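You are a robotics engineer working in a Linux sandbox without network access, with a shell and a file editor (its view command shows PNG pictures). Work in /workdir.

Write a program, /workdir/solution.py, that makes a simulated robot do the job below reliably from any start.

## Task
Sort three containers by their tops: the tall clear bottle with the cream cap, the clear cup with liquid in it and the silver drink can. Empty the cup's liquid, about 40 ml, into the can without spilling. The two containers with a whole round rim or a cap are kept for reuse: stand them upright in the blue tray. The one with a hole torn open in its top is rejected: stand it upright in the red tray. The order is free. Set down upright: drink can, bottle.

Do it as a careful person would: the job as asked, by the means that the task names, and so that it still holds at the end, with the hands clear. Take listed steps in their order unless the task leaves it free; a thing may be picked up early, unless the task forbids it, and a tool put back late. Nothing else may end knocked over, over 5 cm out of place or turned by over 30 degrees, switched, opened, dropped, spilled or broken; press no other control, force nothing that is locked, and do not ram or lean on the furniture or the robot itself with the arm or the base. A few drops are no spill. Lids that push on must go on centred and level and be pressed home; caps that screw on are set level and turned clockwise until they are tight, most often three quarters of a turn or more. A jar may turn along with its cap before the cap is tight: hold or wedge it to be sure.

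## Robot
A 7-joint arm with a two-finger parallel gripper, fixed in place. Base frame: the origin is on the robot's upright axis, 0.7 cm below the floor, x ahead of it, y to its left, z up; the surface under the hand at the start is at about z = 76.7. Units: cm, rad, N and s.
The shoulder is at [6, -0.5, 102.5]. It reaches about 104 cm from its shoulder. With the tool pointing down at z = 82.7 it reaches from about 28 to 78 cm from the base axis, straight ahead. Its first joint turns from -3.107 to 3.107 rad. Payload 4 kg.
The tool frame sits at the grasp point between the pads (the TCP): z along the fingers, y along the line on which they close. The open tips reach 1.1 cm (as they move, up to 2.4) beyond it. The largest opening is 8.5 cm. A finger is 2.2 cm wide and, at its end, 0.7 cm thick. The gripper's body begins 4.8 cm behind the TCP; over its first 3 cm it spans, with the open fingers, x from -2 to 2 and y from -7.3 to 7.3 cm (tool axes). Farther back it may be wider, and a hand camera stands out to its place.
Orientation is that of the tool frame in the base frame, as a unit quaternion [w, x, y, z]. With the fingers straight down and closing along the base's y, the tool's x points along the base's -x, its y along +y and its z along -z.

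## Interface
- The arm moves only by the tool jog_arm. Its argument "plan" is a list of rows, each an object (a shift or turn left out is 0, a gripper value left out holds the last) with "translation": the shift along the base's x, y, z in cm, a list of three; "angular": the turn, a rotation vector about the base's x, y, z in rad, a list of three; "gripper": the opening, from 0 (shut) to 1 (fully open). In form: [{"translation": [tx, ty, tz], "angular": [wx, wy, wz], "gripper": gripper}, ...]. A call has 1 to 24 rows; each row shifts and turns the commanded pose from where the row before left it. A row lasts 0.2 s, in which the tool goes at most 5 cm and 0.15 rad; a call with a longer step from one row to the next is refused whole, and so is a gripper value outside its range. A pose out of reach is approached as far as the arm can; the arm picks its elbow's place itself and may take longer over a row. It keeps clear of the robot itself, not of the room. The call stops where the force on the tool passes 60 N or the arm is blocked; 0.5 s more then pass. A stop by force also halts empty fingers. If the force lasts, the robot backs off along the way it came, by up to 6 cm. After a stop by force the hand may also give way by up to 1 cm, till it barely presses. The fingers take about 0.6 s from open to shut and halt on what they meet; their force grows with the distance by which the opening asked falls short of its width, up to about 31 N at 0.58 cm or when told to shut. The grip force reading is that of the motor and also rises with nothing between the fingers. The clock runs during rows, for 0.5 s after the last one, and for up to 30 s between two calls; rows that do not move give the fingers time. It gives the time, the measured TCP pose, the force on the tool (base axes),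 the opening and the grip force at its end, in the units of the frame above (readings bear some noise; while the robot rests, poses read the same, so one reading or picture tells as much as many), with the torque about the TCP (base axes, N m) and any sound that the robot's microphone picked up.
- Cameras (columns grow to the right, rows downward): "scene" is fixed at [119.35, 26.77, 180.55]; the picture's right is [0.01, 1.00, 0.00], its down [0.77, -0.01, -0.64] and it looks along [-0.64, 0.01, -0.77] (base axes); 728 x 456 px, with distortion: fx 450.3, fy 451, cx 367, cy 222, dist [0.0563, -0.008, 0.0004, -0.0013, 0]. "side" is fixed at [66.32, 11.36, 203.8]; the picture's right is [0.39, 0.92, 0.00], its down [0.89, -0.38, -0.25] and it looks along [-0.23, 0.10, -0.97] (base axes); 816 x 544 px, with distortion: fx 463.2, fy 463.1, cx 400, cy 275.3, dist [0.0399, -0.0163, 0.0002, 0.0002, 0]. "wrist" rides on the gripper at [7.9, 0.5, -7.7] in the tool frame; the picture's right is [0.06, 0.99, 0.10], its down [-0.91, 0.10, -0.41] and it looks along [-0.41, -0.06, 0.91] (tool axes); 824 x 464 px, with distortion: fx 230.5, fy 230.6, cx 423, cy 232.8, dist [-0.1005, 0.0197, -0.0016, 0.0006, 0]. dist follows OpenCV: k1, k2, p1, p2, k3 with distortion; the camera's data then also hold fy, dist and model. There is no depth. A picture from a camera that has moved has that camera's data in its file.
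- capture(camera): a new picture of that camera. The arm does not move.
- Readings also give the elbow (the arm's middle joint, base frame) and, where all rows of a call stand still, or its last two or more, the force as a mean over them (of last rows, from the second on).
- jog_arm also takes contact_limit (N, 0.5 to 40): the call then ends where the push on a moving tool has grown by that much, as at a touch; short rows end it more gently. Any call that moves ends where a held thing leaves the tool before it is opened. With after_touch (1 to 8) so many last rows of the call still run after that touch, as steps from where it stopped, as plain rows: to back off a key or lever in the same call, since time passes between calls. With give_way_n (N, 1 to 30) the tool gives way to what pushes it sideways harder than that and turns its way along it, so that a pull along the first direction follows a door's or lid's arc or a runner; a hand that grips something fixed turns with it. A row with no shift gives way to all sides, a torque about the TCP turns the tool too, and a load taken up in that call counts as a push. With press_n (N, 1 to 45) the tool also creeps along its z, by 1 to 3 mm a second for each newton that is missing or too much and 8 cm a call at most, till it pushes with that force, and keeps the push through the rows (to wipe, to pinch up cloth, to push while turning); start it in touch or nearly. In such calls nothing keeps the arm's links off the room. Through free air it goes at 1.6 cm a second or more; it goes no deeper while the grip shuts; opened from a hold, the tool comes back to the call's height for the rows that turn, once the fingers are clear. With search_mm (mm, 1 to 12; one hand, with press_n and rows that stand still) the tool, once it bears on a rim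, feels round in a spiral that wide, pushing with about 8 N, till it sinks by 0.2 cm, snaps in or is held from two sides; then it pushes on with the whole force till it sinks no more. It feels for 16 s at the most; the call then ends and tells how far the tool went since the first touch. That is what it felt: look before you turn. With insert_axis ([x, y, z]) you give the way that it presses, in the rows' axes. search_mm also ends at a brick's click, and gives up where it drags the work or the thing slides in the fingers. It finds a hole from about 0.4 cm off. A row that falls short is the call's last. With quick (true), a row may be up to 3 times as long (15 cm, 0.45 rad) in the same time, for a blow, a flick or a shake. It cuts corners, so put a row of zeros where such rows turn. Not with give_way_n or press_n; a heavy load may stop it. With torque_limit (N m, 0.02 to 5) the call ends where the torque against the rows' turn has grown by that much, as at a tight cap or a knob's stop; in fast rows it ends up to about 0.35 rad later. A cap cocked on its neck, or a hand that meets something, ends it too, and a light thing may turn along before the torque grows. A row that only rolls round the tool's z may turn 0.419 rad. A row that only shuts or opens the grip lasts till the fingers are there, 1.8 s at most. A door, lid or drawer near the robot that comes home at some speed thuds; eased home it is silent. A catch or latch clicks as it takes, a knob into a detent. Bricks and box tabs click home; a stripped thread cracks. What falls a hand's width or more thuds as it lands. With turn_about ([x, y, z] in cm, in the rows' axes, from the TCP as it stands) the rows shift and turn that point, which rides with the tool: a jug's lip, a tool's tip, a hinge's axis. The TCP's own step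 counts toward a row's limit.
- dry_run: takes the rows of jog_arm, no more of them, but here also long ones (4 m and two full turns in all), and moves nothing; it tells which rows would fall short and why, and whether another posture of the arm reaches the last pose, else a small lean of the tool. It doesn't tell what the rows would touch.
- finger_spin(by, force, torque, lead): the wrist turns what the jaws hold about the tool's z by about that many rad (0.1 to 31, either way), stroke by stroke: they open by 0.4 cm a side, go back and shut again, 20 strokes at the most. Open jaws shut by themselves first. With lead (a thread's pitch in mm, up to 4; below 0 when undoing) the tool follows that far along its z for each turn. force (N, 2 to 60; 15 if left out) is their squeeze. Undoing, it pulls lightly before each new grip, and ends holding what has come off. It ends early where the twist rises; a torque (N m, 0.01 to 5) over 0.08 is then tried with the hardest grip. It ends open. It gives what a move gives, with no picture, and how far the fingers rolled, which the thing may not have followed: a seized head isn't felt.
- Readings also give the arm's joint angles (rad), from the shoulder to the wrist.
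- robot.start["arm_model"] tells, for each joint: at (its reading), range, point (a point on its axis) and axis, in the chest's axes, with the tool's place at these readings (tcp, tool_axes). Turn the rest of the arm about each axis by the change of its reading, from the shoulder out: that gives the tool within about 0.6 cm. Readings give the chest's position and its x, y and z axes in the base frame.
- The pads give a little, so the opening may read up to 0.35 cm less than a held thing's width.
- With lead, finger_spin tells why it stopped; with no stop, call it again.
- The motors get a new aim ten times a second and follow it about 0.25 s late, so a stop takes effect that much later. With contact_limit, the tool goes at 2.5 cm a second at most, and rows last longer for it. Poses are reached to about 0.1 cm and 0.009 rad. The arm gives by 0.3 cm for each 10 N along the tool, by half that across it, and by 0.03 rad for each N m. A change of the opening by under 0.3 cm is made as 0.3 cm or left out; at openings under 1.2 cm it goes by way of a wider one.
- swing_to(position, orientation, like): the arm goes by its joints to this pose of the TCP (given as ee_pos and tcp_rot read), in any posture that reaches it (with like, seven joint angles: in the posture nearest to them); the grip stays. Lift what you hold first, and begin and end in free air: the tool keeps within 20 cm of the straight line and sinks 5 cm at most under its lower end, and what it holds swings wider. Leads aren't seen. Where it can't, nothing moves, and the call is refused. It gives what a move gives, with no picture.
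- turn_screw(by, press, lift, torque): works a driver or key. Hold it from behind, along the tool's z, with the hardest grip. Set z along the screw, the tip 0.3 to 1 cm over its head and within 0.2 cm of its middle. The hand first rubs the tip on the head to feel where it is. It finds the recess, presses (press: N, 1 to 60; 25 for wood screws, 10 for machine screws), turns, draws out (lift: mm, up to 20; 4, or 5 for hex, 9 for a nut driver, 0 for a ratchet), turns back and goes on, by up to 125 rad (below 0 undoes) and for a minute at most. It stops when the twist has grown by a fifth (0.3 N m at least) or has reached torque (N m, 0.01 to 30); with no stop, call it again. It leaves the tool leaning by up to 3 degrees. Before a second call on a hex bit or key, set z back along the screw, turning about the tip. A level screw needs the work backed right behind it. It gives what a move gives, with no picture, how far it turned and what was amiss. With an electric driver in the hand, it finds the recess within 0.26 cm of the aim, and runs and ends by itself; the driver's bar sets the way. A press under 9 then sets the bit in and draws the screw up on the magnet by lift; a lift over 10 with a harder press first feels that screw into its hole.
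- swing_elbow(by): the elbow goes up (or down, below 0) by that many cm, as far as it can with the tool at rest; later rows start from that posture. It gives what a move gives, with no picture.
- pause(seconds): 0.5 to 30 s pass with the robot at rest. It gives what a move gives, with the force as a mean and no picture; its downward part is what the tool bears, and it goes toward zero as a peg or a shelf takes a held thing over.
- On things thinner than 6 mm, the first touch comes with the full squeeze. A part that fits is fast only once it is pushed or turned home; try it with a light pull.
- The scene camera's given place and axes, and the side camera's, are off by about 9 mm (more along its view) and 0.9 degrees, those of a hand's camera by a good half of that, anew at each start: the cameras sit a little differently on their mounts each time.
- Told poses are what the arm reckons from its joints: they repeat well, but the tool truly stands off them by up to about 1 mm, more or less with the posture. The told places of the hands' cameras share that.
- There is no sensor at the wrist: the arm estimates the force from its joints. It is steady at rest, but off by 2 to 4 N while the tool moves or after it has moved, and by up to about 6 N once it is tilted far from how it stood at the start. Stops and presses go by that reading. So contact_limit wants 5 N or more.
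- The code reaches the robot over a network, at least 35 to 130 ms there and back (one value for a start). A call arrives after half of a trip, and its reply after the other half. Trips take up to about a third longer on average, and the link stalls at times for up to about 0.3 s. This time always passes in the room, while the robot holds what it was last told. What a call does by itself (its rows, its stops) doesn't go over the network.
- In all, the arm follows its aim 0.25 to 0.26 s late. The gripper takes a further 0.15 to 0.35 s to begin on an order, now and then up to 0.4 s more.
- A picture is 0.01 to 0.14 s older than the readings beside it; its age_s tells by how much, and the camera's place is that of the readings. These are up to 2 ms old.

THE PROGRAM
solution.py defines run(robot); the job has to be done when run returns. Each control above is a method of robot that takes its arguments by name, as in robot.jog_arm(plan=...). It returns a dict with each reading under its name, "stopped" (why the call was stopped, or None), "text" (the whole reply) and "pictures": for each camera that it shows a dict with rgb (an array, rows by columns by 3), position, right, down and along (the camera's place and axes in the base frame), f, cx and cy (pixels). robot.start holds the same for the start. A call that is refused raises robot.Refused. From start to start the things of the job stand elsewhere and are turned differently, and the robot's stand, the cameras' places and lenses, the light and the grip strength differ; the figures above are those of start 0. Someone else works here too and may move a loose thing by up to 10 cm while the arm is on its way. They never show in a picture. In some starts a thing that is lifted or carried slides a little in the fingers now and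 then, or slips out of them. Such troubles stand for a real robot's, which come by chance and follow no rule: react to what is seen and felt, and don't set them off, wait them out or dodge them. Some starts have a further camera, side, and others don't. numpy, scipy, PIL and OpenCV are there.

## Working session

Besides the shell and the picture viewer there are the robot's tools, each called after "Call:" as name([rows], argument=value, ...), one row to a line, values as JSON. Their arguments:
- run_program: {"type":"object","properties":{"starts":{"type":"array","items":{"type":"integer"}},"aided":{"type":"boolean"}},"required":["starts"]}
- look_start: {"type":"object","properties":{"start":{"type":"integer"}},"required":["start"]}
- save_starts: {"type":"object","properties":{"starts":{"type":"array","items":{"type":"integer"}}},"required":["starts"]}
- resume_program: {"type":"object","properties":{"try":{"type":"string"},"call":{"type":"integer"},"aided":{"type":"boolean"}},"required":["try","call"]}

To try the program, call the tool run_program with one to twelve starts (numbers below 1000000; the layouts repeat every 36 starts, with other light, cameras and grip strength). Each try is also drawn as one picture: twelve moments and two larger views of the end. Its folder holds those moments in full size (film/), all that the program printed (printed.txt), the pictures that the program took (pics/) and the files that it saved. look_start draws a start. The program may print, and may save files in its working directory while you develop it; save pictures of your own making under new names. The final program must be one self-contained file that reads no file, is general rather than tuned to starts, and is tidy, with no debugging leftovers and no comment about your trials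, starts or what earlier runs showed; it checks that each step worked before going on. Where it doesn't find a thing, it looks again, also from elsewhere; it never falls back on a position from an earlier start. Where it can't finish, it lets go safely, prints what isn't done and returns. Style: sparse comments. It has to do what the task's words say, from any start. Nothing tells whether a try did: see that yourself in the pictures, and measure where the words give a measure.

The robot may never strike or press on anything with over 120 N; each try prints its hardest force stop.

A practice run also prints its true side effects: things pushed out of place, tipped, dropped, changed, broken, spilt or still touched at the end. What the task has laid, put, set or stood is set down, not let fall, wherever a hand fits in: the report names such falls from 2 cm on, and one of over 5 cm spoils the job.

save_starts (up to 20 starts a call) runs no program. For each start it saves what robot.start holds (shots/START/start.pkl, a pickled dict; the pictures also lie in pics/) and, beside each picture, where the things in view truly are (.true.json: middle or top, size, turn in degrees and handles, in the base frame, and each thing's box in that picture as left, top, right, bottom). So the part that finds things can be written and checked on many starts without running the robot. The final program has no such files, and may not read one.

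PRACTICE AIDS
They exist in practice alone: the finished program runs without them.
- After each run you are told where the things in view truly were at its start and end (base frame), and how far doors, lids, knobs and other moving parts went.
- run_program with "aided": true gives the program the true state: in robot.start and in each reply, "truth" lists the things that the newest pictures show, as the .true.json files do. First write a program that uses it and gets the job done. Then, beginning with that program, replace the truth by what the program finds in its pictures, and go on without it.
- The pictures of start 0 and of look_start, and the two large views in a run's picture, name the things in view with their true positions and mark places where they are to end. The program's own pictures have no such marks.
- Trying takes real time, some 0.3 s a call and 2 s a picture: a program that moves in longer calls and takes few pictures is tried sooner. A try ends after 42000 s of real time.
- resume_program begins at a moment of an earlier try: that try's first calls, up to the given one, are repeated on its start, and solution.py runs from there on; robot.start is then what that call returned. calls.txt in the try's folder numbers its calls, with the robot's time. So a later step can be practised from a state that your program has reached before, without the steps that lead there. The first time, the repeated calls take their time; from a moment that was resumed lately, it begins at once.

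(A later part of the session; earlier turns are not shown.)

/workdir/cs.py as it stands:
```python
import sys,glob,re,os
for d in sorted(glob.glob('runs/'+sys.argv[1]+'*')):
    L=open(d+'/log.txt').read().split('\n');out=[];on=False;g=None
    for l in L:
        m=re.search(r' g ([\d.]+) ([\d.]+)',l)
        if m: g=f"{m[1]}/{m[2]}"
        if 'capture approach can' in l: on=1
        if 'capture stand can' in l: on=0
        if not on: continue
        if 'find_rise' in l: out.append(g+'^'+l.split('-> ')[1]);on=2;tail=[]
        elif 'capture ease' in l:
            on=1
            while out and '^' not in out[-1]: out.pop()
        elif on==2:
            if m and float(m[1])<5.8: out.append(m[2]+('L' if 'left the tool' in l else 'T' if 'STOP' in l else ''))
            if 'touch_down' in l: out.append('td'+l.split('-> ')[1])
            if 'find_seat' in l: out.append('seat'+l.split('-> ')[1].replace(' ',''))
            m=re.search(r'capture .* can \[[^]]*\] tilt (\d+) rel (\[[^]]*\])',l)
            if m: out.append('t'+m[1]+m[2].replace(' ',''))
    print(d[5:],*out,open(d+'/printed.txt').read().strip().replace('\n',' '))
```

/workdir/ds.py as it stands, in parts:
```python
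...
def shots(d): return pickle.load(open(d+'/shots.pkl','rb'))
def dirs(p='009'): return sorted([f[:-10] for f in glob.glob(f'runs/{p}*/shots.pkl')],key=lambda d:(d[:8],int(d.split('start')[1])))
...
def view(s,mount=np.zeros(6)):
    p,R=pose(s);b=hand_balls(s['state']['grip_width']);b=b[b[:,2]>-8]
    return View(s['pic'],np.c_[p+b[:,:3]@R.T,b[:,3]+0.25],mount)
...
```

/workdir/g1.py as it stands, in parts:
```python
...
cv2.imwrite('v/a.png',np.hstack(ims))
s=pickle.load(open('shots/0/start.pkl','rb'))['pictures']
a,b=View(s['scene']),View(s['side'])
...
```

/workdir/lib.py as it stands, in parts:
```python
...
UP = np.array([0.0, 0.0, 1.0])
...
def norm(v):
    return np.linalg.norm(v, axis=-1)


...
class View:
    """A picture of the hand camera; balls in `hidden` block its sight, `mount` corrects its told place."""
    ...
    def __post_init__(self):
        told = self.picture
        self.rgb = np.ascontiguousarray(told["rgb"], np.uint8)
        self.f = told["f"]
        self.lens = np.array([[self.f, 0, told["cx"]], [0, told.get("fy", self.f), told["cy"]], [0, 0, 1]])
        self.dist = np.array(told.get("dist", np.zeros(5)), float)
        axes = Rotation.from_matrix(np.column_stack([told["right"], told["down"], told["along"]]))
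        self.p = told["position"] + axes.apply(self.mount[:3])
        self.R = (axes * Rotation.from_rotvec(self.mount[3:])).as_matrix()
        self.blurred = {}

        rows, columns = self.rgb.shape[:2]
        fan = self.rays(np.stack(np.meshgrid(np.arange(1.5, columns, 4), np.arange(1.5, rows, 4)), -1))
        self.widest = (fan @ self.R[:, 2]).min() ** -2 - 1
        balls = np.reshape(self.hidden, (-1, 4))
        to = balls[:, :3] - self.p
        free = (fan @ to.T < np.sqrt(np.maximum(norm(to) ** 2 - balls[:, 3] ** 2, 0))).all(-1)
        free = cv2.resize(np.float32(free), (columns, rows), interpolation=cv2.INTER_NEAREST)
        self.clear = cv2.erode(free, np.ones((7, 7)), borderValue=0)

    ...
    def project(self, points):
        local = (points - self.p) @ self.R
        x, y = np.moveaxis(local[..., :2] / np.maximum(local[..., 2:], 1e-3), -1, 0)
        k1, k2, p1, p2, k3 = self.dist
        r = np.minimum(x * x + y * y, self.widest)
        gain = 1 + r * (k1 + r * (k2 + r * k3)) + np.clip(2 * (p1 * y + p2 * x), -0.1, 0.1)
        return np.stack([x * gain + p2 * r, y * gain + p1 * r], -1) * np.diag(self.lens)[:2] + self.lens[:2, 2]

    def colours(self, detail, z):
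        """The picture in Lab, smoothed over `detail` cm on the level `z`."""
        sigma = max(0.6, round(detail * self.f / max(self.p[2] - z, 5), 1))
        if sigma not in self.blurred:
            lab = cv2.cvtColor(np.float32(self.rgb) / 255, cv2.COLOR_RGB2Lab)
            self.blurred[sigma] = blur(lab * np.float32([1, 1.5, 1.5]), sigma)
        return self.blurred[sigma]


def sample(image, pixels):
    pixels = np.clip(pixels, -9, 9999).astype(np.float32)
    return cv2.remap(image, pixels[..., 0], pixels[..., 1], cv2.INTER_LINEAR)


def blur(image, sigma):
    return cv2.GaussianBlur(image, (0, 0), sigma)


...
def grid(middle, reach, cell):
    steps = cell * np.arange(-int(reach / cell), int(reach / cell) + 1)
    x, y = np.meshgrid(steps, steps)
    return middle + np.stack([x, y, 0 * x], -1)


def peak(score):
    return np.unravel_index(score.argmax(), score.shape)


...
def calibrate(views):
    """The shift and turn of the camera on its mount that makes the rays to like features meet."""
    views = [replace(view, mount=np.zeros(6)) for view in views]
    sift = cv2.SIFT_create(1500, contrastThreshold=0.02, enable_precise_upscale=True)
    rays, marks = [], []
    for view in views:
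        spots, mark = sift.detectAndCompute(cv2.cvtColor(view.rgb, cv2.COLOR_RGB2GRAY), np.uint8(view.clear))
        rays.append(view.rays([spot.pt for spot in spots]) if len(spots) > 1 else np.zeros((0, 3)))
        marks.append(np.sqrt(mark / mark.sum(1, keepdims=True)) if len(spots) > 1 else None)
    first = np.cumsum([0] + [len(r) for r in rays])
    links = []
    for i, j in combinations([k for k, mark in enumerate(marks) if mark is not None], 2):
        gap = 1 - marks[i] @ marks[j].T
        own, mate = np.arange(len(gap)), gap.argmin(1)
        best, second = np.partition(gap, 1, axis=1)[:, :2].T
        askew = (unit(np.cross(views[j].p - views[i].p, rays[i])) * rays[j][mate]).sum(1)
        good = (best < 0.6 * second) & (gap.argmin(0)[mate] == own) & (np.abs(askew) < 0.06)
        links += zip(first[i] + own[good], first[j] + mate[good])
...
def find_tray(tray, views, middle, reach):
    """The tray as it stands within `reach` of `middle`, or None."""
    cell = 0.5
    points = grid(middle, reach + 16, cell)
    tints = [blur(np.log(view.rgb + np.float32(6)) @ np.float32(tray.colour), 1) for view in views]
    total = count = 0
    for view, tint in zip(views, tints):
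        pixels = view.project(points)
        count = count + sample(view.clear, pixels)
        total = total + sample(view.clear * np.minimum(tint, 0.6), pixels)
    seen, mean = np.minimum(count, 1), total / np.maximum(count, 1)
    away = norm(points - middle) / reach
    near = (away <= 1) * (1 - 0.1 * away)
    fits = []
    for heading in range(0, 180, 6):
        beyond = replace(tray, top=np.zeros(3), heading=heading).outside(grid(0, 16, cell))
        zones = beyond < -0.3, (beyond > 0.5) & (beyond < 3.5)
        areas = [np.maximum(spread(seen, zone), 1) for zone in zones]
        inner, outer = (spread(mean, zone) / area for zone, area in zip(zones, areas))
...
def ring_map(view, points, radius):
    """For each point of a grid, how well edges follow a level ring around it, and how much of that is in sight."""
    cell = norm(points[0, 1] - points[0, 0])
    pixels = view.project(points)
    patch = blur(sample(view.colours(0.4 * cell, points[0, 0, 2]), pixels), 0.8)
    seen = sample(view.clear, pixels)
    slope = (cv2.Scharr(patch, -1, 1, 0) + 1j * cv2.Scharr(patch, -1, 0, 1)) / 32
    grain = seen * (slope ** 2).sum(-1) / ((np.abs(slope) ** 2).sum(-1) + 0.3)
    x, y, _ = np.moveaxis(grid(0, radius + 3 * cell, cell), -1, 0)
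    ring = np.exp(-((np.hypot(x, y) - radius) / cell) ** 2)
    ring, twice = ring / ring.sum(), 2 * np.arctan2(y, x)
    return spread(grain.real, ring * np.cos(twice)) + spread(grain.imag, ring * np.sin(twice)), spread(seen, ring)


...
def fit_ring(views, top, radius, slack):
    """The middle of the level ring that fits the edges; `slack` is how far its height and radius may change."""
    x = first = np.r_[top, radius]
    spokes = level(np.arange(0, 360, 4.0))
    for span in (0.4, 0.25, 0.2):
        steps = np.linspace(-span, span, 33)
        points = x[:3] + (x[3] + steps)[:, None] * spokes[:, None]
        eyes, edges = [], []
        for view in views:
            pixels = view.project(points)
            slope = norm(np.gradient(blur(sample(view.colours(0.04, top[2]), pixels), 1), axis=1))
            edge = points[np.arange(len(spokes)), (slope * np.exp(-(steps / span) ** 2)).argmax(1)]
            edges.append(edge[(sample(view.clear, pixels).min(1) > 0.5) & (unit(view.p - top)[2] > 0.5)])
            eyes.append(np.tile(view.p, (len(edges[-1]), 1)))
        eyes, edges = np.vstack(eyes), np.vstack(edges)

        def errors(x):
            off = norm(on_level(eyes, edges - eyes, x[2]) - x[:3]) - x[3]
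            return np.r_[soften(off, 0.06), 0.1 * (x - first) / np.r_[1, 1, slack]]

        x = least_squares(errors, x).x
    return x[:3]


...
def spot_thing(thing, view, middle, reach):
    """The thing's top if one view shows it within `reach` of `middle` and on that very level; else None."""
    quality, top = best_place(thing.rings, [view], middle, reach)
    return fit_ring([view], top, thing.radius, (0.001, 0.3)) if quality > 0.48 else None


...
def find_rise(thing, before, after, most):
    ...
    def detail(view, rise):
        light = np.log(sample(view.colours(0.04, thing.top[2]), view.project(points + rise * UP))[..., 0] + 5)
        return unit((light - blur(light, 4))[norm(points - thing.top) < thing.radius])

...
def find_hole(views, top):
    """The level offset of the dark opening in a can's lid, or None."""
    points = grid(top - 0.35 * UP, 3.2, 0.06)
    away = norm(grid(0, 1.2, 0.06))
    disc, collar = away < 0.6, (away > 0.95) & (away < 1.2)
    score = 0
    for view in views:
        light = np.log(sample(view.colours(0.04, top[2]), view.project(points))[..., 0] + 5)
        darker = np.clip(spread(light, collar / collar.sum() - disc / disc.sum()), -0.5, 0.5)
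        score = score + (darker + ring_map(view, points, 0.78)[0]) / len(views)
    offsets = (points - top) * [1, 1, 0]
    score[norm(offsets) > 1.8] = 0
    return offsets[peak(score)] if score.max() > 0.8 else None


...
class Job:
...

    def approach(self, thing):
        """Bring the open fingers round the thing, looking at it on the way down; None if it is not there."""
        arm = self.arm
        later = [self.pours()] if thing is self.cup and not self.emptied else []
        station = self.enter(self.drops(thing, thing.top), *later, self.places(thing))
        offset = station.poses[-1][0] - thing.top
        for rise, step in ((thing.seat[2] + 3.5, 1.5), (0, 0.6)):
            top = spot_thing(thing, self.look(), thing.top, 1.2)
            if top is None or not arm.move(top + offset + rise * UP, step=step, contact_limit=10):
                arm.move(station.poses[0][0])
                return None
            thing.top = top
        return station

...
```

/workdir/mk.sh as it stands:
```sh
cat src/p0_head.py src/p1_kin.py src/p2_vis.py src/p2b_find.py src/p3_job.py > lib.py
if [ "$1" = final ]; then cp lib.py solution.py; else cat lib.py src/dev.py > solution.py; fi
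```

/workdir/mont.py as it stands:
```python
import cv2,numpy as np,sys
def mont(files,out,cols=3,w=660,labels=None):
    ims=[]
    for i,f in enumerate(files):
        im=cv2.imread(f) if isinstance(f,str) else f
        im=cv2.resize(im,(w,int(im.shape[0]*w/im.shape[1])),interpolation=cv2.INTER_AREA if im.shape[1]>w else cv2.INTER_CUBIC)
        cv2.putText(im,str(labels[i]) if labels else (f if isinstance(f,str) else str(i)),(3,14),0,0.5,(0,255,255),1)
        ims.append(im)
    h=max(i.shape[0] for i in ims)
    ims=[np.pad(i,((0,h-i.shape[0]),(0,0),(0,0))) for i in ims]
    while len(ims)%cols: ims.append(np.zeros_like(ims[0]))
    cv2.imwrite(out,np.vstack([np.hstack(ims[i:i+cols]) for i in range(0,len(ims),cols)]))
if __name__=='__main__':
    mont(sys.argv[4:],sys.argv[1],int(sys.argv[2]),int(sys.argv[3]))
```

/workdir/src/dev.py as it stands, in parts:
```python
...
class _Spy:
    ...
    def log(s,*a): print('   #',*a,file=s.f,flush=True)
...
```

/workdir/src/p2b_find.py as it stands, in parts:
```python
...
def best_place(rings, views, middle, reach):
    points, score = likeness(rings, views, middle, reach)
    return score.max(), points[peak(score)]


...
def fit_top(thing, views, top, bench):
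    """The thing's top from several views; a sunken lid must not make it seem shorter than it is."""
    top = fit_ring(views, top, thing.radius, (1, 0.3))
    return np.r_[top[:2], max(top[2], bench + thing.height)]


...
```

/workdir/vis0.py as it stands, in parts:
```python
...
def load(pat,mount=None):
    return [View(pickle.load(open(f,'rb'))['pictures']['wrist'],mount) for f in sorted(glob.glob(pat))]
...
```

Call:
run_program(starts=[6,9,10,11,12,14,15,16,17,19,20,21], aided=true)

```text
start 6: the program ran to its end; ended at 536 s after 237 calls; force stops 0; side effects: none; picture: runs/020_start6/film.png
truly, at the start (base frame, cm): alcohol dipping cup middle [41.1, 7.5, 79.8], turned -104.0 degrees; empty drink can middle [39.2, 19.3, 84.0], turned 37.0 degrees; blue sorting tray middle [45.3, 41.7, 78.7], turned -23.0 degrees; red sorting tray middle [35.3, 70.2, 78.7], turned 127.0 degrees; alcohol bottle middle [84.5, 20.6, 86.3], turned -156.0 degrees; grey heating plate plug middle [53.1, 20.5, 79.9], turned 0.0 degrees; grey USB plug middle [60.9, 20.5, 84.0], turned 0.0 degrees
truly, at the end (base frame, cm): alcohol dipping cup middle [43.3, 37.6, 80.2], turned -101.0 degrees; empty drink can middle [35.3, 70.0, 84.4], turned 37.0 degrees; blue sorting tray middle [45.3, 41.7, 78.7], turned -23.0 degrees; red sorting tray middle [35.3, 70.2, 78.7], turned 127.0 degrees; alcohol bottle middle [47.3, 46.1, 85.5], turned -123.0 degrees; bottle cap middle [47.3, 46.1, 93.8], turned -123.0 degrees; grey heating plate plug middle [53.1, 20.5, 79.9], turned 0.0 degrees; grey USB plug middle [60.9, 20.5, 84.0], turned 0.0 degrees; power strip switch middle [57.2, 20.5, 79.6], turned to -11.0 degrees (shut -11.0, open 11.0); white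 phone charger middle [60.9, 20.5, 81.0], turned 0.0 degrees; yellow power strip middle [58.7, 20.5, 78.1], turned 0.0 degrees; black iron plug middle [64.5, 20.4, 79.9], turned 0.0 degrees; white charging lead middle [60.8, 11.9, 81.0]; white tablet frame middle [69.4, 38.1, 78.3], turned -113.0 degrees
truly, parts that move: heating plate switch turns from -11 (shut) to 11 (open) degrees: -11 at the start, -11 to -11 on the way, -11 at the end; power strip switch turns from -11 (shut) to 11 (open) degrees: -11 at the start, -11 to -11 on the way, -11 at the end; tweezer leaf turns from 0 (shut) to 4 (open) degrees: -0 at the start, -0 to -0 on the way, -0 at the end; pliers handle turns from 0 (shut) to 32 (open) degrees: -0 at the start, -0 to -0 on the way, -0 at the end; soldering iron switch turns from -11 (shut) to 11 (open) degrees: -11 at the start, -11 to -11 on the way, -11 at the end; parts scale tare button slides from 0 (shut) to 2 (open) mm: -0 at the start, -0 to -0 on the way, -0 at the end

start 9: the program ran to its end; ended at 631 s after 246 calls; force stops 0; side effects: none; picture: runs/020_start9/film.png
truly, at the start (base frame, cm): alcohol dipping cup middle [40.9, 1.6, 78.6], turned -39.0 degrees; empty drink can middle [37.1, 9.5, 82.8], turned 113.0 degrees; blue sorting tray middle [39.8, 25.8, 77.5], turned 92.0 degrees; red sorting tray middle [32.6, 54.6, 77.5], turned -57.0 degrees; alcohol bottle middle [86.3, 20.1, 85.1], turned -153.0 degrees; grey heating plate plug middle [54.9, 18.2, 78.7], turned 3.0 degrees; grey USB plug middle [62.7, 18.6, 82.8], turned 3.0 degrees; power strip switch middle [59.0, 18.4, 78.4], turned to -11.0 degrees (shut -11.0, open 11.0); white phone charger middle [62.7, 18.6, 79.8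], turned 3.0 degrees; yellow power strip middle [60.5, 18.5, 76.9], turned 3.0 degrees; white charging lead middle [62.1, 9.8, 79.7]; black iron plug middle [66.3, 18.8, 78.7], turned 3.0 degrees
truly, at the end (base frame, cm): alcohol dipping cup middle [44.5, 26.0, 79.0], turned -134.0 degrees; empty drink can middle [32.7, 54.5, 83.2], turned -176.0 degrees; blue sorting tray middle [39.8, 25.8, 77.5], turned 92.0 degrees; red sorting tray middle [32.6, 54.6, 77.5], turned -57.0 degrees; alcohol bottle middle [35.4, 25.5, 84.3], turned -96.0 degrees; bottle cap middle [35.4, 25.5, 92.6], turned -96.0 degrees; grey heating plate plug middle [54.9, 18.2, 78.7], turned 3.0 degrees; grey USB plug middle [62.7, 18.6, 82.8], turned 3.0 degrees; power strip switch middle [59.0, 18.4, 78.4], turned to -11.0 degrees (shut -11.0, open 11.0); white phone charger middle [62.7, 18.6, 79.8], turned 3.0 degrees; yellow power strip middle [60.5, 18.5, 76.9], turned 3.0 degrees; white charging lead middle [62.1, 9.8, 79.7]; black iron plug middle [66.3, 18.8, 78.7], turned 3.0 degrees; grey heating plate cord middle [56.8, -8.2, 76.3]; white tablet frame middle [70.1, 37.1, 77.0], turned -90.0 degrees
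truly, parts that move: power strip switch turns from -11 (shut) to 11 (open) degrees: -11 at the start, -11 to -11 on the way, -11 at the end; heating plate switch turns from -11 (shut) to 11 (open) degrees: -11 at the start, -11 to -11 on the way, -11 at the end; pliers handle turns from 0 (shut) to 32 (open) degrees: -0 at the start, -0 to -0 on the way, -0 at the end; tweezer leaf turns from 0 (shut) to 4 (open) degrees: -0 at the start, -0 to -0 on the way, -0 at the end; soldering iron switch turns from -11 (shut) to 11 (open) degrees: -11 at the start, -11 to -11 on the way, -11 at the end; parts scale tare button slides from 0 (shut) to 2 (open) mm: -0 at the start, -0 to -0 on the way, -0 at the end

start 10: the program ran to its end; ended at 522 s after 236 calls; force stops 0; side effects: none; picture: runs/020_start10/film.png
truly, at the start (base frame, cm): alcohol dipping cup middle [24.5, 4.7, 79.2], turned 32.0 degrees; empty drink can middle [37.4, 9.2, 83.5], turned -1.0 degrees; blue sorting tray middle [27.7, 29.5, 78.2], turned -136.0 degrees; red sorting tray middle [32.1, 61.6, 78.2], turned -173.0 degrees; alcohol bottle middle [83.1, 18.0, 85.8], turned -155.0 degrees; grey heating plate cord middle [52.5, -9.0, 76.9]; blue test phone middle [60.0, -12.2, 76.6], turned 91.0 degrees; white charging plug middle [59.9, -4.5, 76.6], turned 88.0 degrees; white charging lead middle [58.5, 8.7, 80.3]; brown power strip cord middle [49.5, -26.7, 76.8]; clear screw pot middle [66.9, -8.6, 77.6], turned -89.0 degrees; heating plate switch middle [56.4, -33.9, 81.1], turned to -11.0 degrees (shut -11.0, open 11.0); grey USB plug middle [59.5, 17.5, 83.4], turned 1.0 degrees; grey heating plate plug middle [51.7, 17.4, 79.3], turned 1.0 degrees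; white cleaning dish middle [68.1, -18.6, 77.9], turned -89.0 degrees; white phone charger middle [59.5, 17.5, 80.4], turned 1.0 degrees
truly, at the end (base frame, cm): alcohol dipping cup middle [24.5, 32.8, 79.6], turned 38.0 degrees; empty drink can middle [32.0, 61.8, 83.9], turned 25.0 degrees; blue sorting tray middle [27.7, 29.5, 78.2], turned -136.0 degrees; red sorting tray middle [32.1, 61.6, 78.2], turned -173.0 degrees; alcohol bottle middle [30.9, 26.0, 85.0], turned -93.0 degrees; bottle cap middle [30.9, 26.0, 93.2], turned -92.0 degrees; grey heating plate plug middle [51.7, 17.4, 79.3], turned 1.0 degrees; power strip switch middle [55.8, 17.4, 79.1], turned to -11.0 degrees (shut -11.0, open 11.0); grey USB plug middle [59.5, 17.5, 83.4], turned 1.0 degrees; white phone charger middle [59.5, 17.5, 80.4], turned 1.0 degrees; yellow power strip middle [57.3, 17.5, 77.6], turned 1.0 degrees
truly, parts that move: heating plate switch turns from -11 (shut) to 11 (open) degrees: -11 at the start, -11 to -11 on the way, -11 at the end; power strip switch turns from -11 (shut) to 11 (open) degrees: -11 at the start, -11 to -11 on the way, -11 at the end; pliers handle turns from 0 (shut) to 32 (open) degrees: -0 at the start, -0 to -0 on the way, -0 at the end; tweezer leaf turns from 0 (shut) to 4 (open) degrees: -0 at the start, -0 to -0 on the way, -0 at the end; soldering iron switch turns from -11 (shut) to 11 (open) degrees: -11 at the start, -11 to -11 on the way, -11 at the end; parts scale tare button slides from 0 (shut) to 2 (open) mm: -0 at the start, -0 to -0 on the way, -0 at the end

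start 11: the program ran to its end; ended at 604 s after 252 calls; force stops 0; side effects: none; picture: runs/020_start11/film.png
truly, at the start (base frame, cm): alcohol dipping cup middle [42.8, 7.6, 79.2], turned 2.0 degrees; empty drink can middle [30.9, 16.4, 83.4], turned 132.0 degrees; blue sorting tray middle [45.4, 36.7, 78.1], turned -74.0 degrees; red sorting tray middle [28.6, 61.9, 78.1], turned -9.0 degrees; alcohol bottle middle [86.6, 26.3, 85.7], turned -150.0 degrees
truly, at the end (base frame, cm): alcohol dipping cup middle [41.1, 35.5, 79.6], turned 62.0 degrees; empty drink can middle [28.9, 61.8, 83.8], turned -152.0 degrees; blue sorting tray middle [45.4, 36.7, 78.1], turned -74.0 degrees; red sorting tray middle [28.6, 61.9, 78.1], turned -9.0 degrees; alcohol bottle middle [49.7, 37.8, 84.9], turned -138.0 degrees; bottle cap middle [49.7, 37.8, 93.2], turned -138.0 degrees; grey heating plate plug middle [55.3, 23.0, 79.3], turned 6.0 degrees; grey USB plug middle [63.1, 23.8, 83.4], turned 6.0 degrees; power strip switch middle [59.4, 23.4, 79.0], turned to -11.0 degrees (shut -11.0, open 11.0); beige rag middle [57.0, 63.8, 76.2], its own corners [[49.8, 69.6, 76.2], [49.3, 59.7, 76.2], [64.1, 58.4, 76.2], [64.6, 68.2, 76.3]], 100% lying open; white phone charger middle [63.1, 23.8, 80.4], turned 6.0 degrees; yellow power strip middle [60.9, 23.5, 77.5], turned 6.0 degrees; white tablet frame middle [71.4, 43.9, 77.6], turned -101.0 degrees; black iron plug middle [66.7, 24.1, 79.3], turned 6.0 degrees; black glass surround middle [54.2, 76.4, 77.3], turned -116.0 degrees
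truly, parts that move: heating plate switch turns from -11 (shut) to 11 (open) degrees: -11 at the start, -11 to -11 on the way, -11 at the end; power strip switch turns from -11 (shut) to 11 (open) degrees: -11 at the start, -11 to -11 on the way, -11 at the end; tweezer leaf turns from 0 (shut) to 4 (open) degrees: -0 at the start, -0 to -0 on the way, -0 at the end; pliers handle turns from 0 (shut) to 32 (open) degrees: -0 at the start, -0 to -0 on the way, -0 at the end; soldering iron switch turns from -11 (shut) to 11 (open) degrees: -11 at the start, -11 to -11 on the way, -11 at the end; parts scale tare button slides from 0 (shut) to 2 (open) mm: -0 at the start, -0 to -0 on the way, -0 at the end

start 12: the program ran to its end; ended at 570 s after 241 calls; force stops 0; side effects: none; picture: runs/020_start12/film.png
truly, at the start (base frame, cm): alcohol dipping cup middle [35.1, -9.7, 78.9], turned -67.0 degrees; empty drink can middle [35.9, 6.6, 83.2], turned 151.0 degrees; blue sorting tray middle [32.7, 24.0, 77.9], turned -76.0 degrees; red sorting tray middle [34.2, 51.6, 77.9], turned 106.0 degrees; alcohol bottle middle [84.0, 19.0, 85.5], turned -152.0 degrees; grey heating plate plug middle [52.7, 16.5, 79.0], turned 4.0 degrees; grey USB plug middle [60.4, 17.1, 83.2], turned 4.0 degrees; power strip switch middle [56.7, 16.8, 78.8], turned to -11.0 degrees (shut -11.0, open 11.0); white phone charger middle [60.4, 17.1, 80.1], turned 4.0 degrees; white charging lead middle [60.1, 8.3, 80.0]; yellow power strip middle [58.2, 16.9, 77.3], turned 4.0 degrees; black iron plug middle [64.0, 17.3, 79.0], turned 4.0 degrees
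truly, at the end (base frame, cm): alcohol dipping cup middle [37.3, 25.1, 79.3], turned 30.0 degrees; empty drink can middle [34.4, 51.7, 83.6], turned -131.0 degrees; blue sorting tray middle [32.7, 24.0, 77.9], turned -76.0 degrees; red sorting tray middle [34.2, 51.6, 77.9], turned 106.0 degrees; alcohol bottle middle [28.3, 22.9, 84.7], turned -90.0 degrees; bottle cap middle [28.3, 22.9, 92.9], turned -90.0 degrees; grey heating plate plug middle [52.7, 16.5, 79.0], turned 4.0 degrees; power strip switch middle [56.7, 16.8, 78.8], turned to -11.0 degrees (shut -11.0, open 11.0); grey USB plug middle [60.4, 17.1, 83.2], turned 4.0 degrees; white phone charger middle [60.4, 17.1, 80.1], turned 4.0 degrees; yellow power strip middle [58.2, 16.9, 77.3], turned 4.0 degrees; white charging lead middle [60.1, 8.3, 80.0]; black iron plug middle [64.0, 17.3, 79.0], turned 4.0 degrees; grey heating plate cord middle [54.9, -9.8, 76.6]
truly, parts that move: power strip switch turns from -11 (shut) to 11 (open) degrees: -11 at the start, -11 to -11 on the way, -11 at the end; heating plate switch turns from -11 (shut) to 11 (open) degrees: -11 at the start, -11 to -11 on the way, -11 at the end; pliers handle turns from 0 (shut) to 32 (open) degrees: -0 at the start, -0 to -0 on the way, -0 at the end; tweezer leaf turns from 0 (shut) to 4 (open) degrees: -0 at the start, -0 to -0 on the way, -0 at the end; soldering iron switch turns from -11 (shut) to 11 (open) degrees: -11 at the start, -11 to -11 on the way, -11 at the end; parts scale tare button slides from 0 (shut) to 2 (open) mm: -0 at the start, -0 to -0 on the way, -0 at the end

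start 14: the program did not end by itself; ended at 144 s after 63 calls; force stops 0; side effects: none; picture: runs/020_start14/film.png
truly, at the start (base frame, cm): alcohol dipping cup middle [34.0, 7.4, 79.2], turned 43.0 degrees; empty drink can middle [42.7, 19.4, 83.5], turned 10.0 degrees; blue sorting tray middle [38.9, 37.6, 78.2], turned 165.0 degrees; red sorting tray middle [34.5, 70.4, 78.2], turned -17.0 degrees; alcohol bottle middle [85.0, 22.4, 85.8], turned -155.0 degrees
truly, at the end (base frame, cm): alcohol dipping cup middle [34.0, 7.4, 79.2], turned 43.0 degrees; empty drink can middle [42.7, 19.4, 83.5], turned 10.0 degrees; blue sorting tray middle [38.9, 37.6, 78.2], turned 165.0 degrees; red sorting tray middle [34.5, 70.4, 78.2], turned -17.0 degrees; alcohol bottle middle [85.0, 22.4, 85.8], turned -155.0 degrees; bottle cap middle [85.0, 22.4, 94.0], turned -155.0 degrees; grey USB plug middle [61.3, 21.8, 83.5], turned 1.0 degrees; black iron plug middle [64.9, 21.8, 79.3], turned 1.0 degrees; grey phone board middle [77.2, 19.7, 77.6], turned -89.0 degrees; cream side rail middle [74.8, 24.6, 77.5], turned -91.0 degrees; dark green phone board middle [73.7, 21.7, 77.5], turned -89.0 degrees; white phone charger middle [61.3, 21.8, 80.4], turned 1.0 degrees; small blue contact board middle [76.0, 30.3, 77.7], turned -103.0 degrees; black precision screwdriver middle [80.0, 30.2, 77.9], turned -113.0 degrees; long blue tablet board middle [84.6, 26.4, 77.5], turned -89.0 degrees; black antenna flex middle [84.4, 30.2, 77.5], turned -90.0 degrees
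truly, parts that move: power strip switch turns from -11 (shut) to 11 (open) degrees: -11 at the start, -11 to -11 on the way, -11 at the end; heating plate switch turns from -11 (shut) to 11 (open) degrees: -11 at the start, -11 to -11 on the way, -11 at the end; tweezer leaf turns from 0 (shut) to 4 (open) degrees: -0 at the start, -0 to -0 on the way, -0 at the end; pliers handle turns from 0 (shut) to 32 (open) degrees: -0 at the start, -0 to -0 on the way, -0 at the end; soldering iron switch turns from -11 (shut) to 11 (open) degrees: -11 at the start, -11 to -11 on the way, -11 at the end; parts scale tare button slides from 0 (shut) to 2 (open) mm: -0 at the start, -0 to -0 on the way, -0 at the end

start 15: the simulator could not run this start; take another

start 16: the simulator could not run this start; take another

start 17: the simulator could not run this start; take another

start 19: the simulator could not run this start; take another

start 20: the program did not end by itself; ended at 143 s after 63 calls; force stops 0; side effects: none; picture: runs/020_start20/film.png
truly, at the start (base frame, cm): alcohol dipping cup middle [33.8, -11.8, 79.4], turned 99.0 degrees; empty drink can middle [31.2, 1.5, 83.7], turned 120.0 degrees; blue sorting tray middle [34.2, 20.3, 78.4], turned -39.0 degrees; red sorting tray middle [35.2, 58.9, 78.4], turned -133.0 degrees; alcohol bottle middle [86.9, 15.2, 86.0], turned -154.0 degrees
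truly, at the end (base frame, cm): alcohol dipping cup middle [33.8, -11.8, 79.4], turned 99.0 degrees; empty drink can middle [31.2, 1.5, 83.7], turned 120.0 degrees; blue sorting tray middle [34.2, 20.3, 78.4], turned -39.0 degrees; red sorting tray middle [35.2, 58.9, 78.4], turned -133.0 degrees; alcohol bottle middle [86.9, 15.2, 86.0], turned -154.0 degrees; bottle cap middle [86.9, 15.2, 94.2], turned -154.0 degrees; grey USB plug middle [63.3, 14.1, 83.7], turned 2.0 degrees; black iron plug middle [66.9, 14.3, 79.5], turned 2.0 degrees; grey phone board middle [79.2, 12.4, 77.8], turned -88.0 degrees; cream side rail middle [76.0, 18.6, 77.7], turned -99.0 degrees; dark green phone board middle [75.6, 14.3, 77.7], turned -88.0 degrees; white phone charger middle [63.3, 14.1, 80.6], turned 2.0 degrees; black precision screwdriver middle [81.9, 21.7, 78.1], turned -103.0 degrees; small blue contact board middle [79.1, 23.5, 77.9], turned -97.0 degrees; long blue tablet board middle [86.5, 19.2, 77.7], turned -88.0 degrees; black antenna flex middle [86.3, 23.1, 77.7], turned -88.0 degrees
truly, parts that move: power strip switch turns from -11 (shut) to 11 (open) degrees: -11 at the start, -11 to -11 on the way, -11 at the end; heating plate switch turns from -11 (shut) to 11 (open) degrees: -11 at the start, -11 to -11 on the way, -11 at the end; pliers handle turns from 0 (shut) to 32 (open) degrees: -0 at the start, -0 to -0 on the way, -0 at the end; tweezer leaf turns from 0 (shut) to 4 (open) degrees: -0 at the start, -0 to -0 on the way, -0 at the end; soldering iron switch turns from -11 (shut) to 11 (open) degrees: -11 at the start, -11 to -11 on the way, -11 at the end; parts scale tare button slides from 0 (shut) to 2 (open) mm: -0 at the start, -0 to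 -0 on the way, -0 at the end

start 21: the simulator could not run this start; take another
```

```bash
cd /workdir; ls -la runs/020_start14 runs/020_start20 runs/020_start15 2>&1 | head -50; for s in 14 20; do echo == $s; cat runs/020_start$s/printed.txt | tail -20; tail -4 runs/020_start$s/calls.txt | cut -c1-200; tail -5 runs/020_start$s/log.txt | cut -c1-200; done; free -m; python cs.py 020 2>&1 | tail -20; grep -h cpu runs/020*/log.txt runs/019*/log.txt
```

```text
runs/020_start14:
total 1624
drwxr-xr-x  4 agent agent    4096 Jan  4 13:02 .
drwxr-xr-x 67 agent agent    4096 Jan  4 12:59 ..
-rw-r--r--  1 agent agent    1134 Jan  1  1970 calls.txt
drwxr-xr-x  2 agent agent    4096 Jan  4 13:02 film
-rw-r--r--  1 agent agent 1576822 Jan  1  1970 film.png
-rw-r--r--  1 agent agent    5720 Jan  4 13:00 log.txt
drwxr-xr-x  2 agent agent    4096 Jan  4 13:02 pics
-rw-r--r--  1 agent agent       0 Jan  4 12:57 printed.txt
-rw-r--r--  1 agent agent   53323 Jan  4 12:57 solution.py

runs/020_start15:
total 80
drwxr-xr-x  4 agent agent  4096 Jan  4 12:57 .
drwxr-xr-x 67 agent agent  4096 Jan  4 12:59 ..
drwxr-xr-x  2 agent agent  4096 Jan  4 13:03 .link
-rw-r--r--  1 agent agent  6321 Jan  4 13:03 log.txt
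drwxr-xr-x  2 agent agent  4096 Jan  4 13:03 pics
-rw-r--r--  1 agent agent     0 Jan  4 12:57 printed.txt
-rw-r--r--  1 agent agent 53323 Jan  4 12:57 solution.py

runs/020_start20:
total 1608
drwxr-xr-x  4 agent agent    4096 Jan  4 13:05 .
drwxr-xr-x 67 agent agent    4096 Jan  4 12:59 ..
-rw-r--r--  1 agent agent    1131 Jan  1  1970 calls.txt
drwxr-xr-x  2 agent agent    4096 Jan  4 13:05 film
-rw-r--r--  1 agent agent 1559434 Jan  1  1970 film.png
-rw-r--r--  1 agent agent    5682 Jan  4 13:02 log.txt
drwxr-xr-x  2 agent agent    4096 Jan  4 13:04 pics
-rw-r--r--  1 agent agent       0 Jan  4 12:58 printed.txt
-rw-r--r--  1 agent agent   53323 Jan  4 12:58 solution.py
== 14
60 140.2 s capture
61 142.8 s jog_arm
62 143.9 s pause
63 144.0 s capture
60 capture inspect bottle
61 jog_arm 142.8 [75.68, 22.89, 106.31] F [-1.8, -0.7, 0.6] g 8.51 0.1 q [0.55, 0.54, 0.44, 1.48, -0.94, 0.42, 0.88]  
63 capture inspect bottle
   # sightings ['bottleNone'] -> [[84.94, 22.32, 95.22]]
   # inspect ['bottle[84.91, 22.3, 95.33]'] -> []
== 20
60 139.9 s capture
61 142.3 s jog_arm
62 143.4 s pause
63 143.4 s capture
60 capture inspect bottle
61 jog_arm 142.3 [77.67, 16.46, 106.59] F [3.1, -0.4, 0.7] g 8.53 0.0 q [0.46, 0.55, 0.46, 1.47, -0.96, 0.44, 0.9]  
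63 capture inspect bottle
   # sightings ['bottleNone'] -> [[86.87, 15.13, 95.46]]
   # inspect ['bottle[86.84, 15.11, 95.57]'] -> []
               total        used        free      shared  buff/cache   available
Mem:            3984         341        3315          13         553        3643
Swap:              0           0           0
020_start10 5.68/0.2^0.0 5.6/0.0^0.0 5.47/0.7^1.2 5.52/0.0^0.15 5.47/4.0^1.2 4.3 4.8 4.6 t0[-0.2,0.5,-4.4] 4.2 4.3 4.9 td-0.4 
020_start11 5.72/0.1^0.0 5.64/0.1^0.0 5.52/0.0^0.15 5.44/0.1^0.15 5.36/0.8^0.3 5.36/1.2^1.05 1.3 1.2 1.0 1.7 t1[0.5,0.2,-4.3] 1.2 0.9 1.6 td-0.4 
020_start12 5.72/0.0^0.0 5.63/0.1^0.0 5.53/0.1^0.0 5.44/0.3^0.0 5.4/1.0^1.05 1.7 1.4 1.1 t1[0.4,0.2,-4.5] 1.2 1.0 1.5 td-0.4 
020_start14 
020_start15 
020_start16 
020_start17 
020_start19 
020_start20 
020_start21 
020_start6 5.73/0.1^0.0 5.63/0.1^0.0 5.5/0.1^0.0 5.47/1.1^1.2 5.41/1.3^1.05 1.6 1.2 1.0 t1[0.0,0.6,-4.5] 0.6 1.1 1.0 td-0.4 
020_start9 5.66/0.1^0.0 5.59/0.1^0.0 5.51/0.8^1.2 5.51/0.1^0.0 5.47/1.6^1.05 1.5 1.2 1.3 t0[0.4,0.2,-4.3] 1.0 1.8 1.9 td-0.4 
   # cpu 115.11822616900001
   # cpu 118.29088565400001
   # cpu 111.610056296
   # cpu 121.14308072499999
   # cpu 113.28263652599999
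   # cpu 66.10838071399999
   # cpu 65.72963197199999
   # cpu 65.677042875
   # cpu 64.356617465
   # cpu 64.82030139
   # cpu 65.606495029
```

```bash
cd /workdir && cp lib.py lib_old.py && cp -r src src_bak20 && python - <<'E'
def sub(p,*pairs):
    s=open(p).read()
    for old,new in pairs:
        assert s.count(old)==1,old
        s=s.replace(old,new)
    open(p,'w').write(s)
sub('src/p2_vis.py',
('''        self.blurred = {}
''',''),
('''cv2.resize(np.float32(free), (columns''','''cv2.resize(np.uint8(free), (columns'''),
('''    def colours(self, detail, z):
        """The picture in Lab, smoothed over `detail` cm on the level `z`."""
        sigma = max(0.6, round(detail * self.f / max(self.p[2] - z, 5), 1))
        if sigma not in self.blurred:
            lab = cv2.cvtColor(np.float32(self.rgb) / 255, cv2.COLOR_RGB2Lab)
            self.blurred[sigma] = blur(lab * np.float32([1, 1.5, 1.5]), sigma)
        return self.blurred[sigma]
''','''    def colours(self, points, detail):
        """The Lab colours at level points, smoothed over `detail` cm, and which of the points are in sight."""
        pixels = self.project(points)
        sigma = max(0.6, detail * self.f / max(self.p[2] - points[0, 0, 2], 5))
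        box = pixels.min((0, 1)) - 4 * sigma - 1, pixels.max((0, 1)) + 4 * sigma + 1
        (left, top), (right, bottom) = np.clip(box, 0, np.subtract(self.clear.shape[::-1], 1)).astype(int)
        lab = cv2.cvtColor(np.float32(self.rgb[top:bottom + 1, left:right + 1]) / 255, cv2.COLOR_RGB2Lab)
        return sample(blur(lab * np.float32([1, 1.5, 1.5]), sigma), pixels - (left, top)), sample(self.clear, pixels)
'''),
('''cv2.COLOR_RGB2GRAY), np.uint8(view.clear))''','''cv2.COLOR_RGB2GRAY), view.clear)'''))
sub('src/p2b_find.py',
('''        count = count + sample(view.clear, pixels)
        total = total + sample(view.clear * np.minimum(tint, 0.6), pixels)
''','''        seen = sample(view.clear, pixels)
        total, count = total + seen * np.minimum(sample(tint, pixels), 0.6), count + seen
'''),
('''    pixels = view.project(points)
    patch = blur(sample(view.colours(0.4 * cell, points[0, 0, 2]), pixels), 0.8)
    seen = sample(view.clear, pixels)
''','''    patch, seen = view.colours(points, 0.4 * cell)
    patch = blur(patch, 0.8)
'''),
('''    for view in views:
        away = norm(view.p - points)
''','''    for view in views:
        if not sample(view.clear, view.project(points[::16, ::16])).any():
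            continue
        away = norm(view.p - points)
'''),
('''            pixels = view.project(points)
            slope = norm(np.gradient(blur(sample(view.colours(0.04, top[2]), pixels), 1), axis=1))
''','''            patch, seen = view.colours(points, 0.04)
            slope = norm(np.gradient(blur(patch, 1), axis=1))
'''),
('''edge[(sample(view.clear, pixels).min(1) > 0.5) & (unit''','''edge[seen.all(1) & (unit'''),
('''np.log(sample(view.colours(0.04, thing.top[2]), view.project(points + rise * UP))[..., 0] + 5)''',
 '''np.log(view.colours(points + rise * UP, 0.04)[0][..., 0] + 5)'''),
('''np.log(sample(view.colours(0.04, top[2]), view.project(points))[..., 0] + 5)''',
 '''np.log(view.colours(points, 0.04)[0][..., 0] + 5)'''),
)
E
sed -n '/^def likeness/,/^def fit_ring/p;/^def sightings/,/^def spot/p' src/p2b_find.py
```

```text
def likeness(rings, views, middle, reach):
    """A level grid around `middle`, and how well the rings (depth, radius) show below each of its points."""
    points = grid(middle, reach + 4, 0.2 if reach > 20 else 0.12)
    total, weight = 0, 0.22 * len(rings)
    for view in views:
        if not sample(view.clear, view.project(points[::16, ::16])).any():
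            continue
        away = norm(view.p - points)
        worth = (max(view.p[2] - middle[2], 0) / away) ** 2 * np.minimum(1, 35 / away)
        for depth, radius in rings:
            score, seen = ring_map(view, points - depth * UP, radius)
            total, weight = total + worth * score, weight + worth * seen
    return points, np.where(norm(points - middle) <= reach, total / weight, -1)


def best_place(rings, views, middle, reach):
    points, score = likeness(rings, views, middle, reach)
    return score.max(), points[peak(score)]


def fit_ring(views, top, radius, slack):
def sightings(thing, views, foot, reach, least):
    """Where several views show the thing's top within `reach` of `foot`, on the bench or a mat; best first."""
    guesses = []
    for rise in (0.1, 1.1):
        points, score = likeness(thing.rings, views, foot + (thing.height + rise) * UP, reach)
        for _ in range(3):
            spot = points[peak(score)]
            guesses += [best_place(thing.rings, views, spot + z * UP, 1) for z in np.linspace(-0.6, 0.6, 5)]
            score[norm(points - spot) < 2.5] = -1
    tops = []
    for quality, top in sorted(guesses, key=lambda guess: -guess[0]):
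        if quality > least and all(norm(top - other) > 5 for other in tops):
            tops.append(fit_top(thing, views, top, foot[2]))
    return tops


def spot_thing(thing, view, middle, reach):
```

```bash
cd /workdir && cat > sub.py <<'E'
def sub(p,*pairs):
    s=open(p).read()
    for old,new in pairs:
        assert s.count(old)==1,old
        s=s.replace(old,new)
    open(p,'w').write(s)
E
python - <<'E'
from sub import sub
sub('src/p2b_find.py',
('''def likeness(rings, views, middle, reach):''','''def likeness(rings, views, middle, reach, cell=0.12):'''),
('''grid(middle, reach + 4, 0.2 if reach > 20 else 0.12)''','''grid(middle, reach + 4, cell)'''),
('''np.where(norm(points - middle) <= reach, total / weight, -1)''','''np.where(np.abs(points - middle).max(-1) <= reach, total / weight, -1)'''),
('''def sightings(thing, views, foot, reach, least):
    """Where several views show the thing's top within `reach` of `foot`, on the bench or a mat; best first."""
    guesses = []
    for rise in (0.1, 1.1):
        points, score = likeness(thing.rings, views, foot + (thing.height + rise) * UP, reach)
        for _ in range(3):
            spot = points[peak(score)]
            guesses += [best_place(thing.rings, views, spot + z * UP, 1) for z in np.linspace(-0.6, 0.6, 5)]
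            score[norm(points - spot) < 2.5] = -1
    tops = []
    for quality, top in sorted(guesses, key=lambda guess: -guess[0]):
        if quality > least and all(norm(top - other) > 5 for other in tops):
            tops.append(fit_top(thing, views, top, foot[2]))
    return tops
''','''def distinct(guesses, apart):
    """The guesses (quality, place) that have no better one nearby, best first."""
    kept = []
    for quality, place in sorted(guesses, key=lambda guess: -guess[0]):
        if all(norm(place - other) > apart for _, other in kept):
            kept.append((quality, place))
    return kept


def likely_places(rings, views, middle, reach):
    """The three best places for the rings; a wide reach is searched coarsely and tile by tile."""
    half, cell = (17, 0.2) if reach > 17 else (reach, 0.12)
    guesses = []
    for tile in grid(middle, reach, 2 * half).reshape(-1, 3):
        points, score = likeness(rings, views, tile, half, cell)
        score[norm(points - middle) > reach] = -1
        for _ in range(3):
            place = points[peak(score)].copy()
            guesses.append((score.max(), place))
            score[norm(points - place) < 2.5] = -1
    return [place for _, place in distinct(guesses, 2.5)[:3]]


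def sightings(thing, views, foot, reach, least):
    """Where several views show the thing's top within `reach` of `foot`, on the bench or a mat; best first."""
    places = [place for rise in (0.1, 1.1)
              for place in likely_places(thing.rings, views, foot + (thing.height + rise) * UP, reach)]
    guesses = [best_place(thing.rings, views, place + z * UP, 1) for place in places for z in np.linspace(-0.6, 0.6, 5)]
    return [fit_top(thing, views, top, foot[2]) for quality, top in distinct(guesses, 5) if quality > least]
'''))
E
sh mk.sh; python memtest.py runs/020_start6
```

```text
import                 rss 91 anon 42 peak 91 cpu 0.5
load                   rss 116 anon 67 peak 151 cpu 0.5
views 15               rss 137 anon 84 peak 137 cpu 0.7
calibrate              rss 165 anon 107 peak 231 cpu 3.9
recal                  rss 174 anon 113 peak 238 cpu 11.0
[ 0.37 -0.09 -0.53  0.01  0.   -0.01] [array([45.19, 41.71, 80.74]), array([35.23, 69.84, 81.08])]
[array([84.3 , 20.5 , 96.08]), array([69.99, -6.5 , 96.59])]
bottle                 rss 177 anon 117 peak 177 cpu 17.8
[array([39.12, 19.35, 91.58])]
can                    rss 178 anon 117 peak 178 cpu 25.1
[array([40.9 ,  7.54, 82.99]), array([67.52, -5.76, 83.15])]
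cup                    rss 178 anon 117 peak 178 cpu 47.3
```

```bash
cd /workdir && python -m cProfile -s tottime memtest.py runs/020_start6 | sed -n 12,36p
```

```text
cup                    rss 179 anon 118 peak 179 cpu 47.6
         2063754 function calls (2047052 primitive calls) in 43.665 seconds

   Ordered by: internal time

   ncalls  tottime  percall  cumtime  percall filename:lineno(function)
    10521   13.870    0.001   13.870    0.001 {filter2D}
    54341   11.099    0.000   11.099    0.000 {method 'reduce' of 'numpy.ufunc' objects}
     7282    3.251    0.000    3.716    0.001 lib.py:338(project)
       30    1.991    0.066    1.991    0.066 {method 'detectAndCompute' of 'cv2.Feature2D' objects}
     3427    1.946    0.001   32.178    0.009 lib.py:490(ring_map)
    10964    1.423    0.000    1.423    0.000 {remap}
     3652    1.345    0.000   13.088    0.004 lib.py:346(colours)
      240    1.312    0.005   35.179    0.147 lib.py:503(likeness)
     3682    0.940    0.000    0.940    0.000 {cvtColor}
     7334    0.806    0.000    0.806    0.000 {GaussianBlur}
      148    0.602    0.004    0.602    0.004 {undistortPointsIter}
        2    0.352    0.176    3.976    1.988 lib.py:388(calibrate)
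      210    0.309    0.001    0.309    0.001 {method 'partition' of 'numpy.ndarray' objects}
      420    0.289    0.001    0.289    0.001 {method 'argmin' of 'numpy.ndarray' objects}
    26682    0.283    0.000    1.657    0.000 _linalg.py:2623(norm)
     6854    0.274    0.000    0.274    0.000 {Scharr}
      304    0.241    0.001    0.584    0.002 lib.py:413(misses)
    22506    0.209    0.000    0.209    0.000 _methods.py:98(_clip)
    11112    0.203    0.000    0.214    0.000 shape_base.py:380(stack)
```

```bash
cd /workdir && python - <<'E'
from sub import sub
sub('src/p2_vis.py',
('''        box = pixels.min((0, 1)) - 4 * sigma - 1, pixels.max((0, 1)) + 4 * sigma + 1
        (left, top), (right, bottom) = np.clip(box, 0, np.subtract(self.clear.shape[::-1], 1)).astype(int)
''','''        (left, right), (top, bottom) = (np.clip([x.min() - 5 * sigma, x.max() + 5 * sigma], 0, size - 1).astype(int)
                                        for x, size in zip(pixels.T, self.clear.T.shape))
'''))
E
sh mk.sh; python memtest.py runs/020_start6
cat > cmp.py <<'E'
from ds import *
import lib,lib_old,sys
for d in dirs('019')+dirs('020'):
    S=shots(d)
    if len(S)<30: continue
    class F: start=pickle.load(open('shots/0/start.pkl','rb'))
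    out=[]
    for s in S:
        k=s['tag'].split()
        if k[0] in('approach','stand'):
            res=[]
            for L in(lib_old,lib):
                J=L.Job(F());th=getattr(J,k[1]);t=top([s],th)
                if t is None: break
                v=L.View(s['pic'],s['hidden'],s['mount'])
                res.append((L.best_place(th.rings[:2],[v],t,1.2)[0],L.spot_thing(replace(th,rings=th.rings[:2]),v,t,1.2)))
            if res: out.append(f"{k[1]} {res[0][0]:.2f}/{res[1][0]:.2f} {norm(res[0][1]-res[1][1]) if res[0][1] is not None and res[1][1] is not None else -1:.2f}")
    print(d[5:],*out,sep='|')
E
python cmp.py
```

```text
import                 rss 91 anon 42 peak 91 cpu 0.5
load                   rss 116 anon 67 peak 151 cpu 0.5
views 15               rss 137 anon 84 peak 137 cpu 0.7
calibrate              rss 166 anon 107 peak 231 cpu 3.9
recal                  rss 169 anon 108 peak 236 cpu 11.1
[ 0.37 -0.09 -0.53  0.01  0.   -0.01] [array([45.19, 41.71, 80.74]), array([35.23, 69.84, 81.08])]
[array([84.3 , 20.5 , 96.08]), array([69.99, -6.5 , 96.59])]
bottle                 rss 176 anon 115 peak 176 cpu 16.8
[array([39.12, 19.35, 91.58])]
can                    rss 176 anon 115 peak 176 cpu 23.2
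[array([40.9 ,  7.54, 82.99]), array([67.52, -5.76, 83.15])]
cup                    rss 176 anon 115 peak 176 cpu 41.9
019_start0|cup 0.62/0.62 0.00|cup 0.63/0.63 0.00|cup 0.72/0.72 0.00|can 0.71/0.71 0.00|can 0.75/0.75 0.00|can 0.79/0.79 0.00|bottle 0.82/0.82 0.00|bottle 0.81/0.81 0.00|bottle 0.80/0.80 0.00
019_start2|cup 0.58/0.58 0.00|cup 0.58/0.58 0.00|cup 0.70/0.70 0.00|can 0.68/0.68 0.00|can 0.66/0.66 0.00|can 0.77/0.77 0.00|bottle 0.81/0.81 0.00|bottle 0.81/0.81 0.00|bottle 0.81/0.81 0.00
019_start3|cup 0.57/0.57 0.00|cup 0.62/0.62 0.00|cup 0.69/0.69 0.00|can 0.65/0.65 0.00|can 0.72/0.72 0.00|can 0.78/0.78 0.00|bottle 0.81/0.81 0.00|bottle 0.81/0.81 0.00|bottle 0.80/0.80 0.00
019_start4|cup 0.53/0.53 0.00|cup 0.52/0.52 0.00|cup 0.69/0.69 0.00|can 0.62/0.62 0.00|can 0.71/0.71 0.00|can 0.76/0.76 0.00|bottle 0.81/0.81 0.01|bottle 0.80/0.80 0.00|bottle 0.80/0.80 0.00
019_start8|cup 0.63/0.63 0.00|cup 0.65/0.65 0.00|cup 0.69/0.69 0.00|can 0.72/0.72 0.00|can 0.76/0.76 0.00|can 0.79/0.79 0.01|bottle 0.81/0.81 0.00|bottle 0.81/0.81 0.00|bottle 0.81/0.81 0.00
019_start30|cup 0.58/0.58 0.00|cup 0.60/0.60 0.00|cup 0.72/0.72 0.00|can 0.73/0.73 0.00|can 0.76/0.76 0.00|can 0.79/0.79 0.00|bottle 0.81/0.81 0.00|bottle 0.80/0.80 0.00|bottle 0.80/0.80 0.00
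020_start6|cup 0.66/0.66 0.00|cup 0.69/0.69 0.00|cup 0.72/0.72 0.00|can 0.69/0.69 0.00|can 0.74/0.74 0.00|can 0.79/0.79 0.00|bottle 0.81/0.81 0.00|bottle 0.81/0.81 0.00|bottle 0.81/0.81 0.00
020_start9|cup 0.62/0.62 0.00|cup 0.63/0.63 0.00|cup 0.73/0.73 0.00|can 0.70/0.70 0.00|can 0.76/0.76 0.00|can 0.74/0.74 0.00|bottle 0.81/0.81 0.00|bottle 0.81/0.81 0.00|bottle 0.81/0.81 0.00
020_start10|cup 0.62/0.62 0.00|cup 0.67/0.67 0.00|cup 0.73/0.73 0.00|can 0.70/0.70 0.00|can 0.72/0.72 0.00|can 0.80/0.80 0.00|bottle 0.81/0.81 0.00|bottle 0.81/0.81 0.00|bottle 0.81/0.81 0.00
020_start11|cup 0.63/0.63 0.00|cup 0.65/0.65 0.00|cup 0.69/0.69 0.00|can 0.74/0.74 0.00|can 0.77/0.77 0.00|can 0.73/0.73 0.00|bottle 0.81/0.81 0.00|bottle 0.81/0.81 0.00|bottle 0.81/0.81 0.00
020_start12|cup 0.59/0.59 0.00|cup 0.62/0.62 0.00|cup 0.73/0.73 0.00|can 0.74/0.74 0.00|can 0.76/0.76 0.00|can 0.77/0.77 0.00|bottle 0.81/0.81 0.00|bottle 0.81/0.81 0.00|bottle 0.81/0.81 0.00
```

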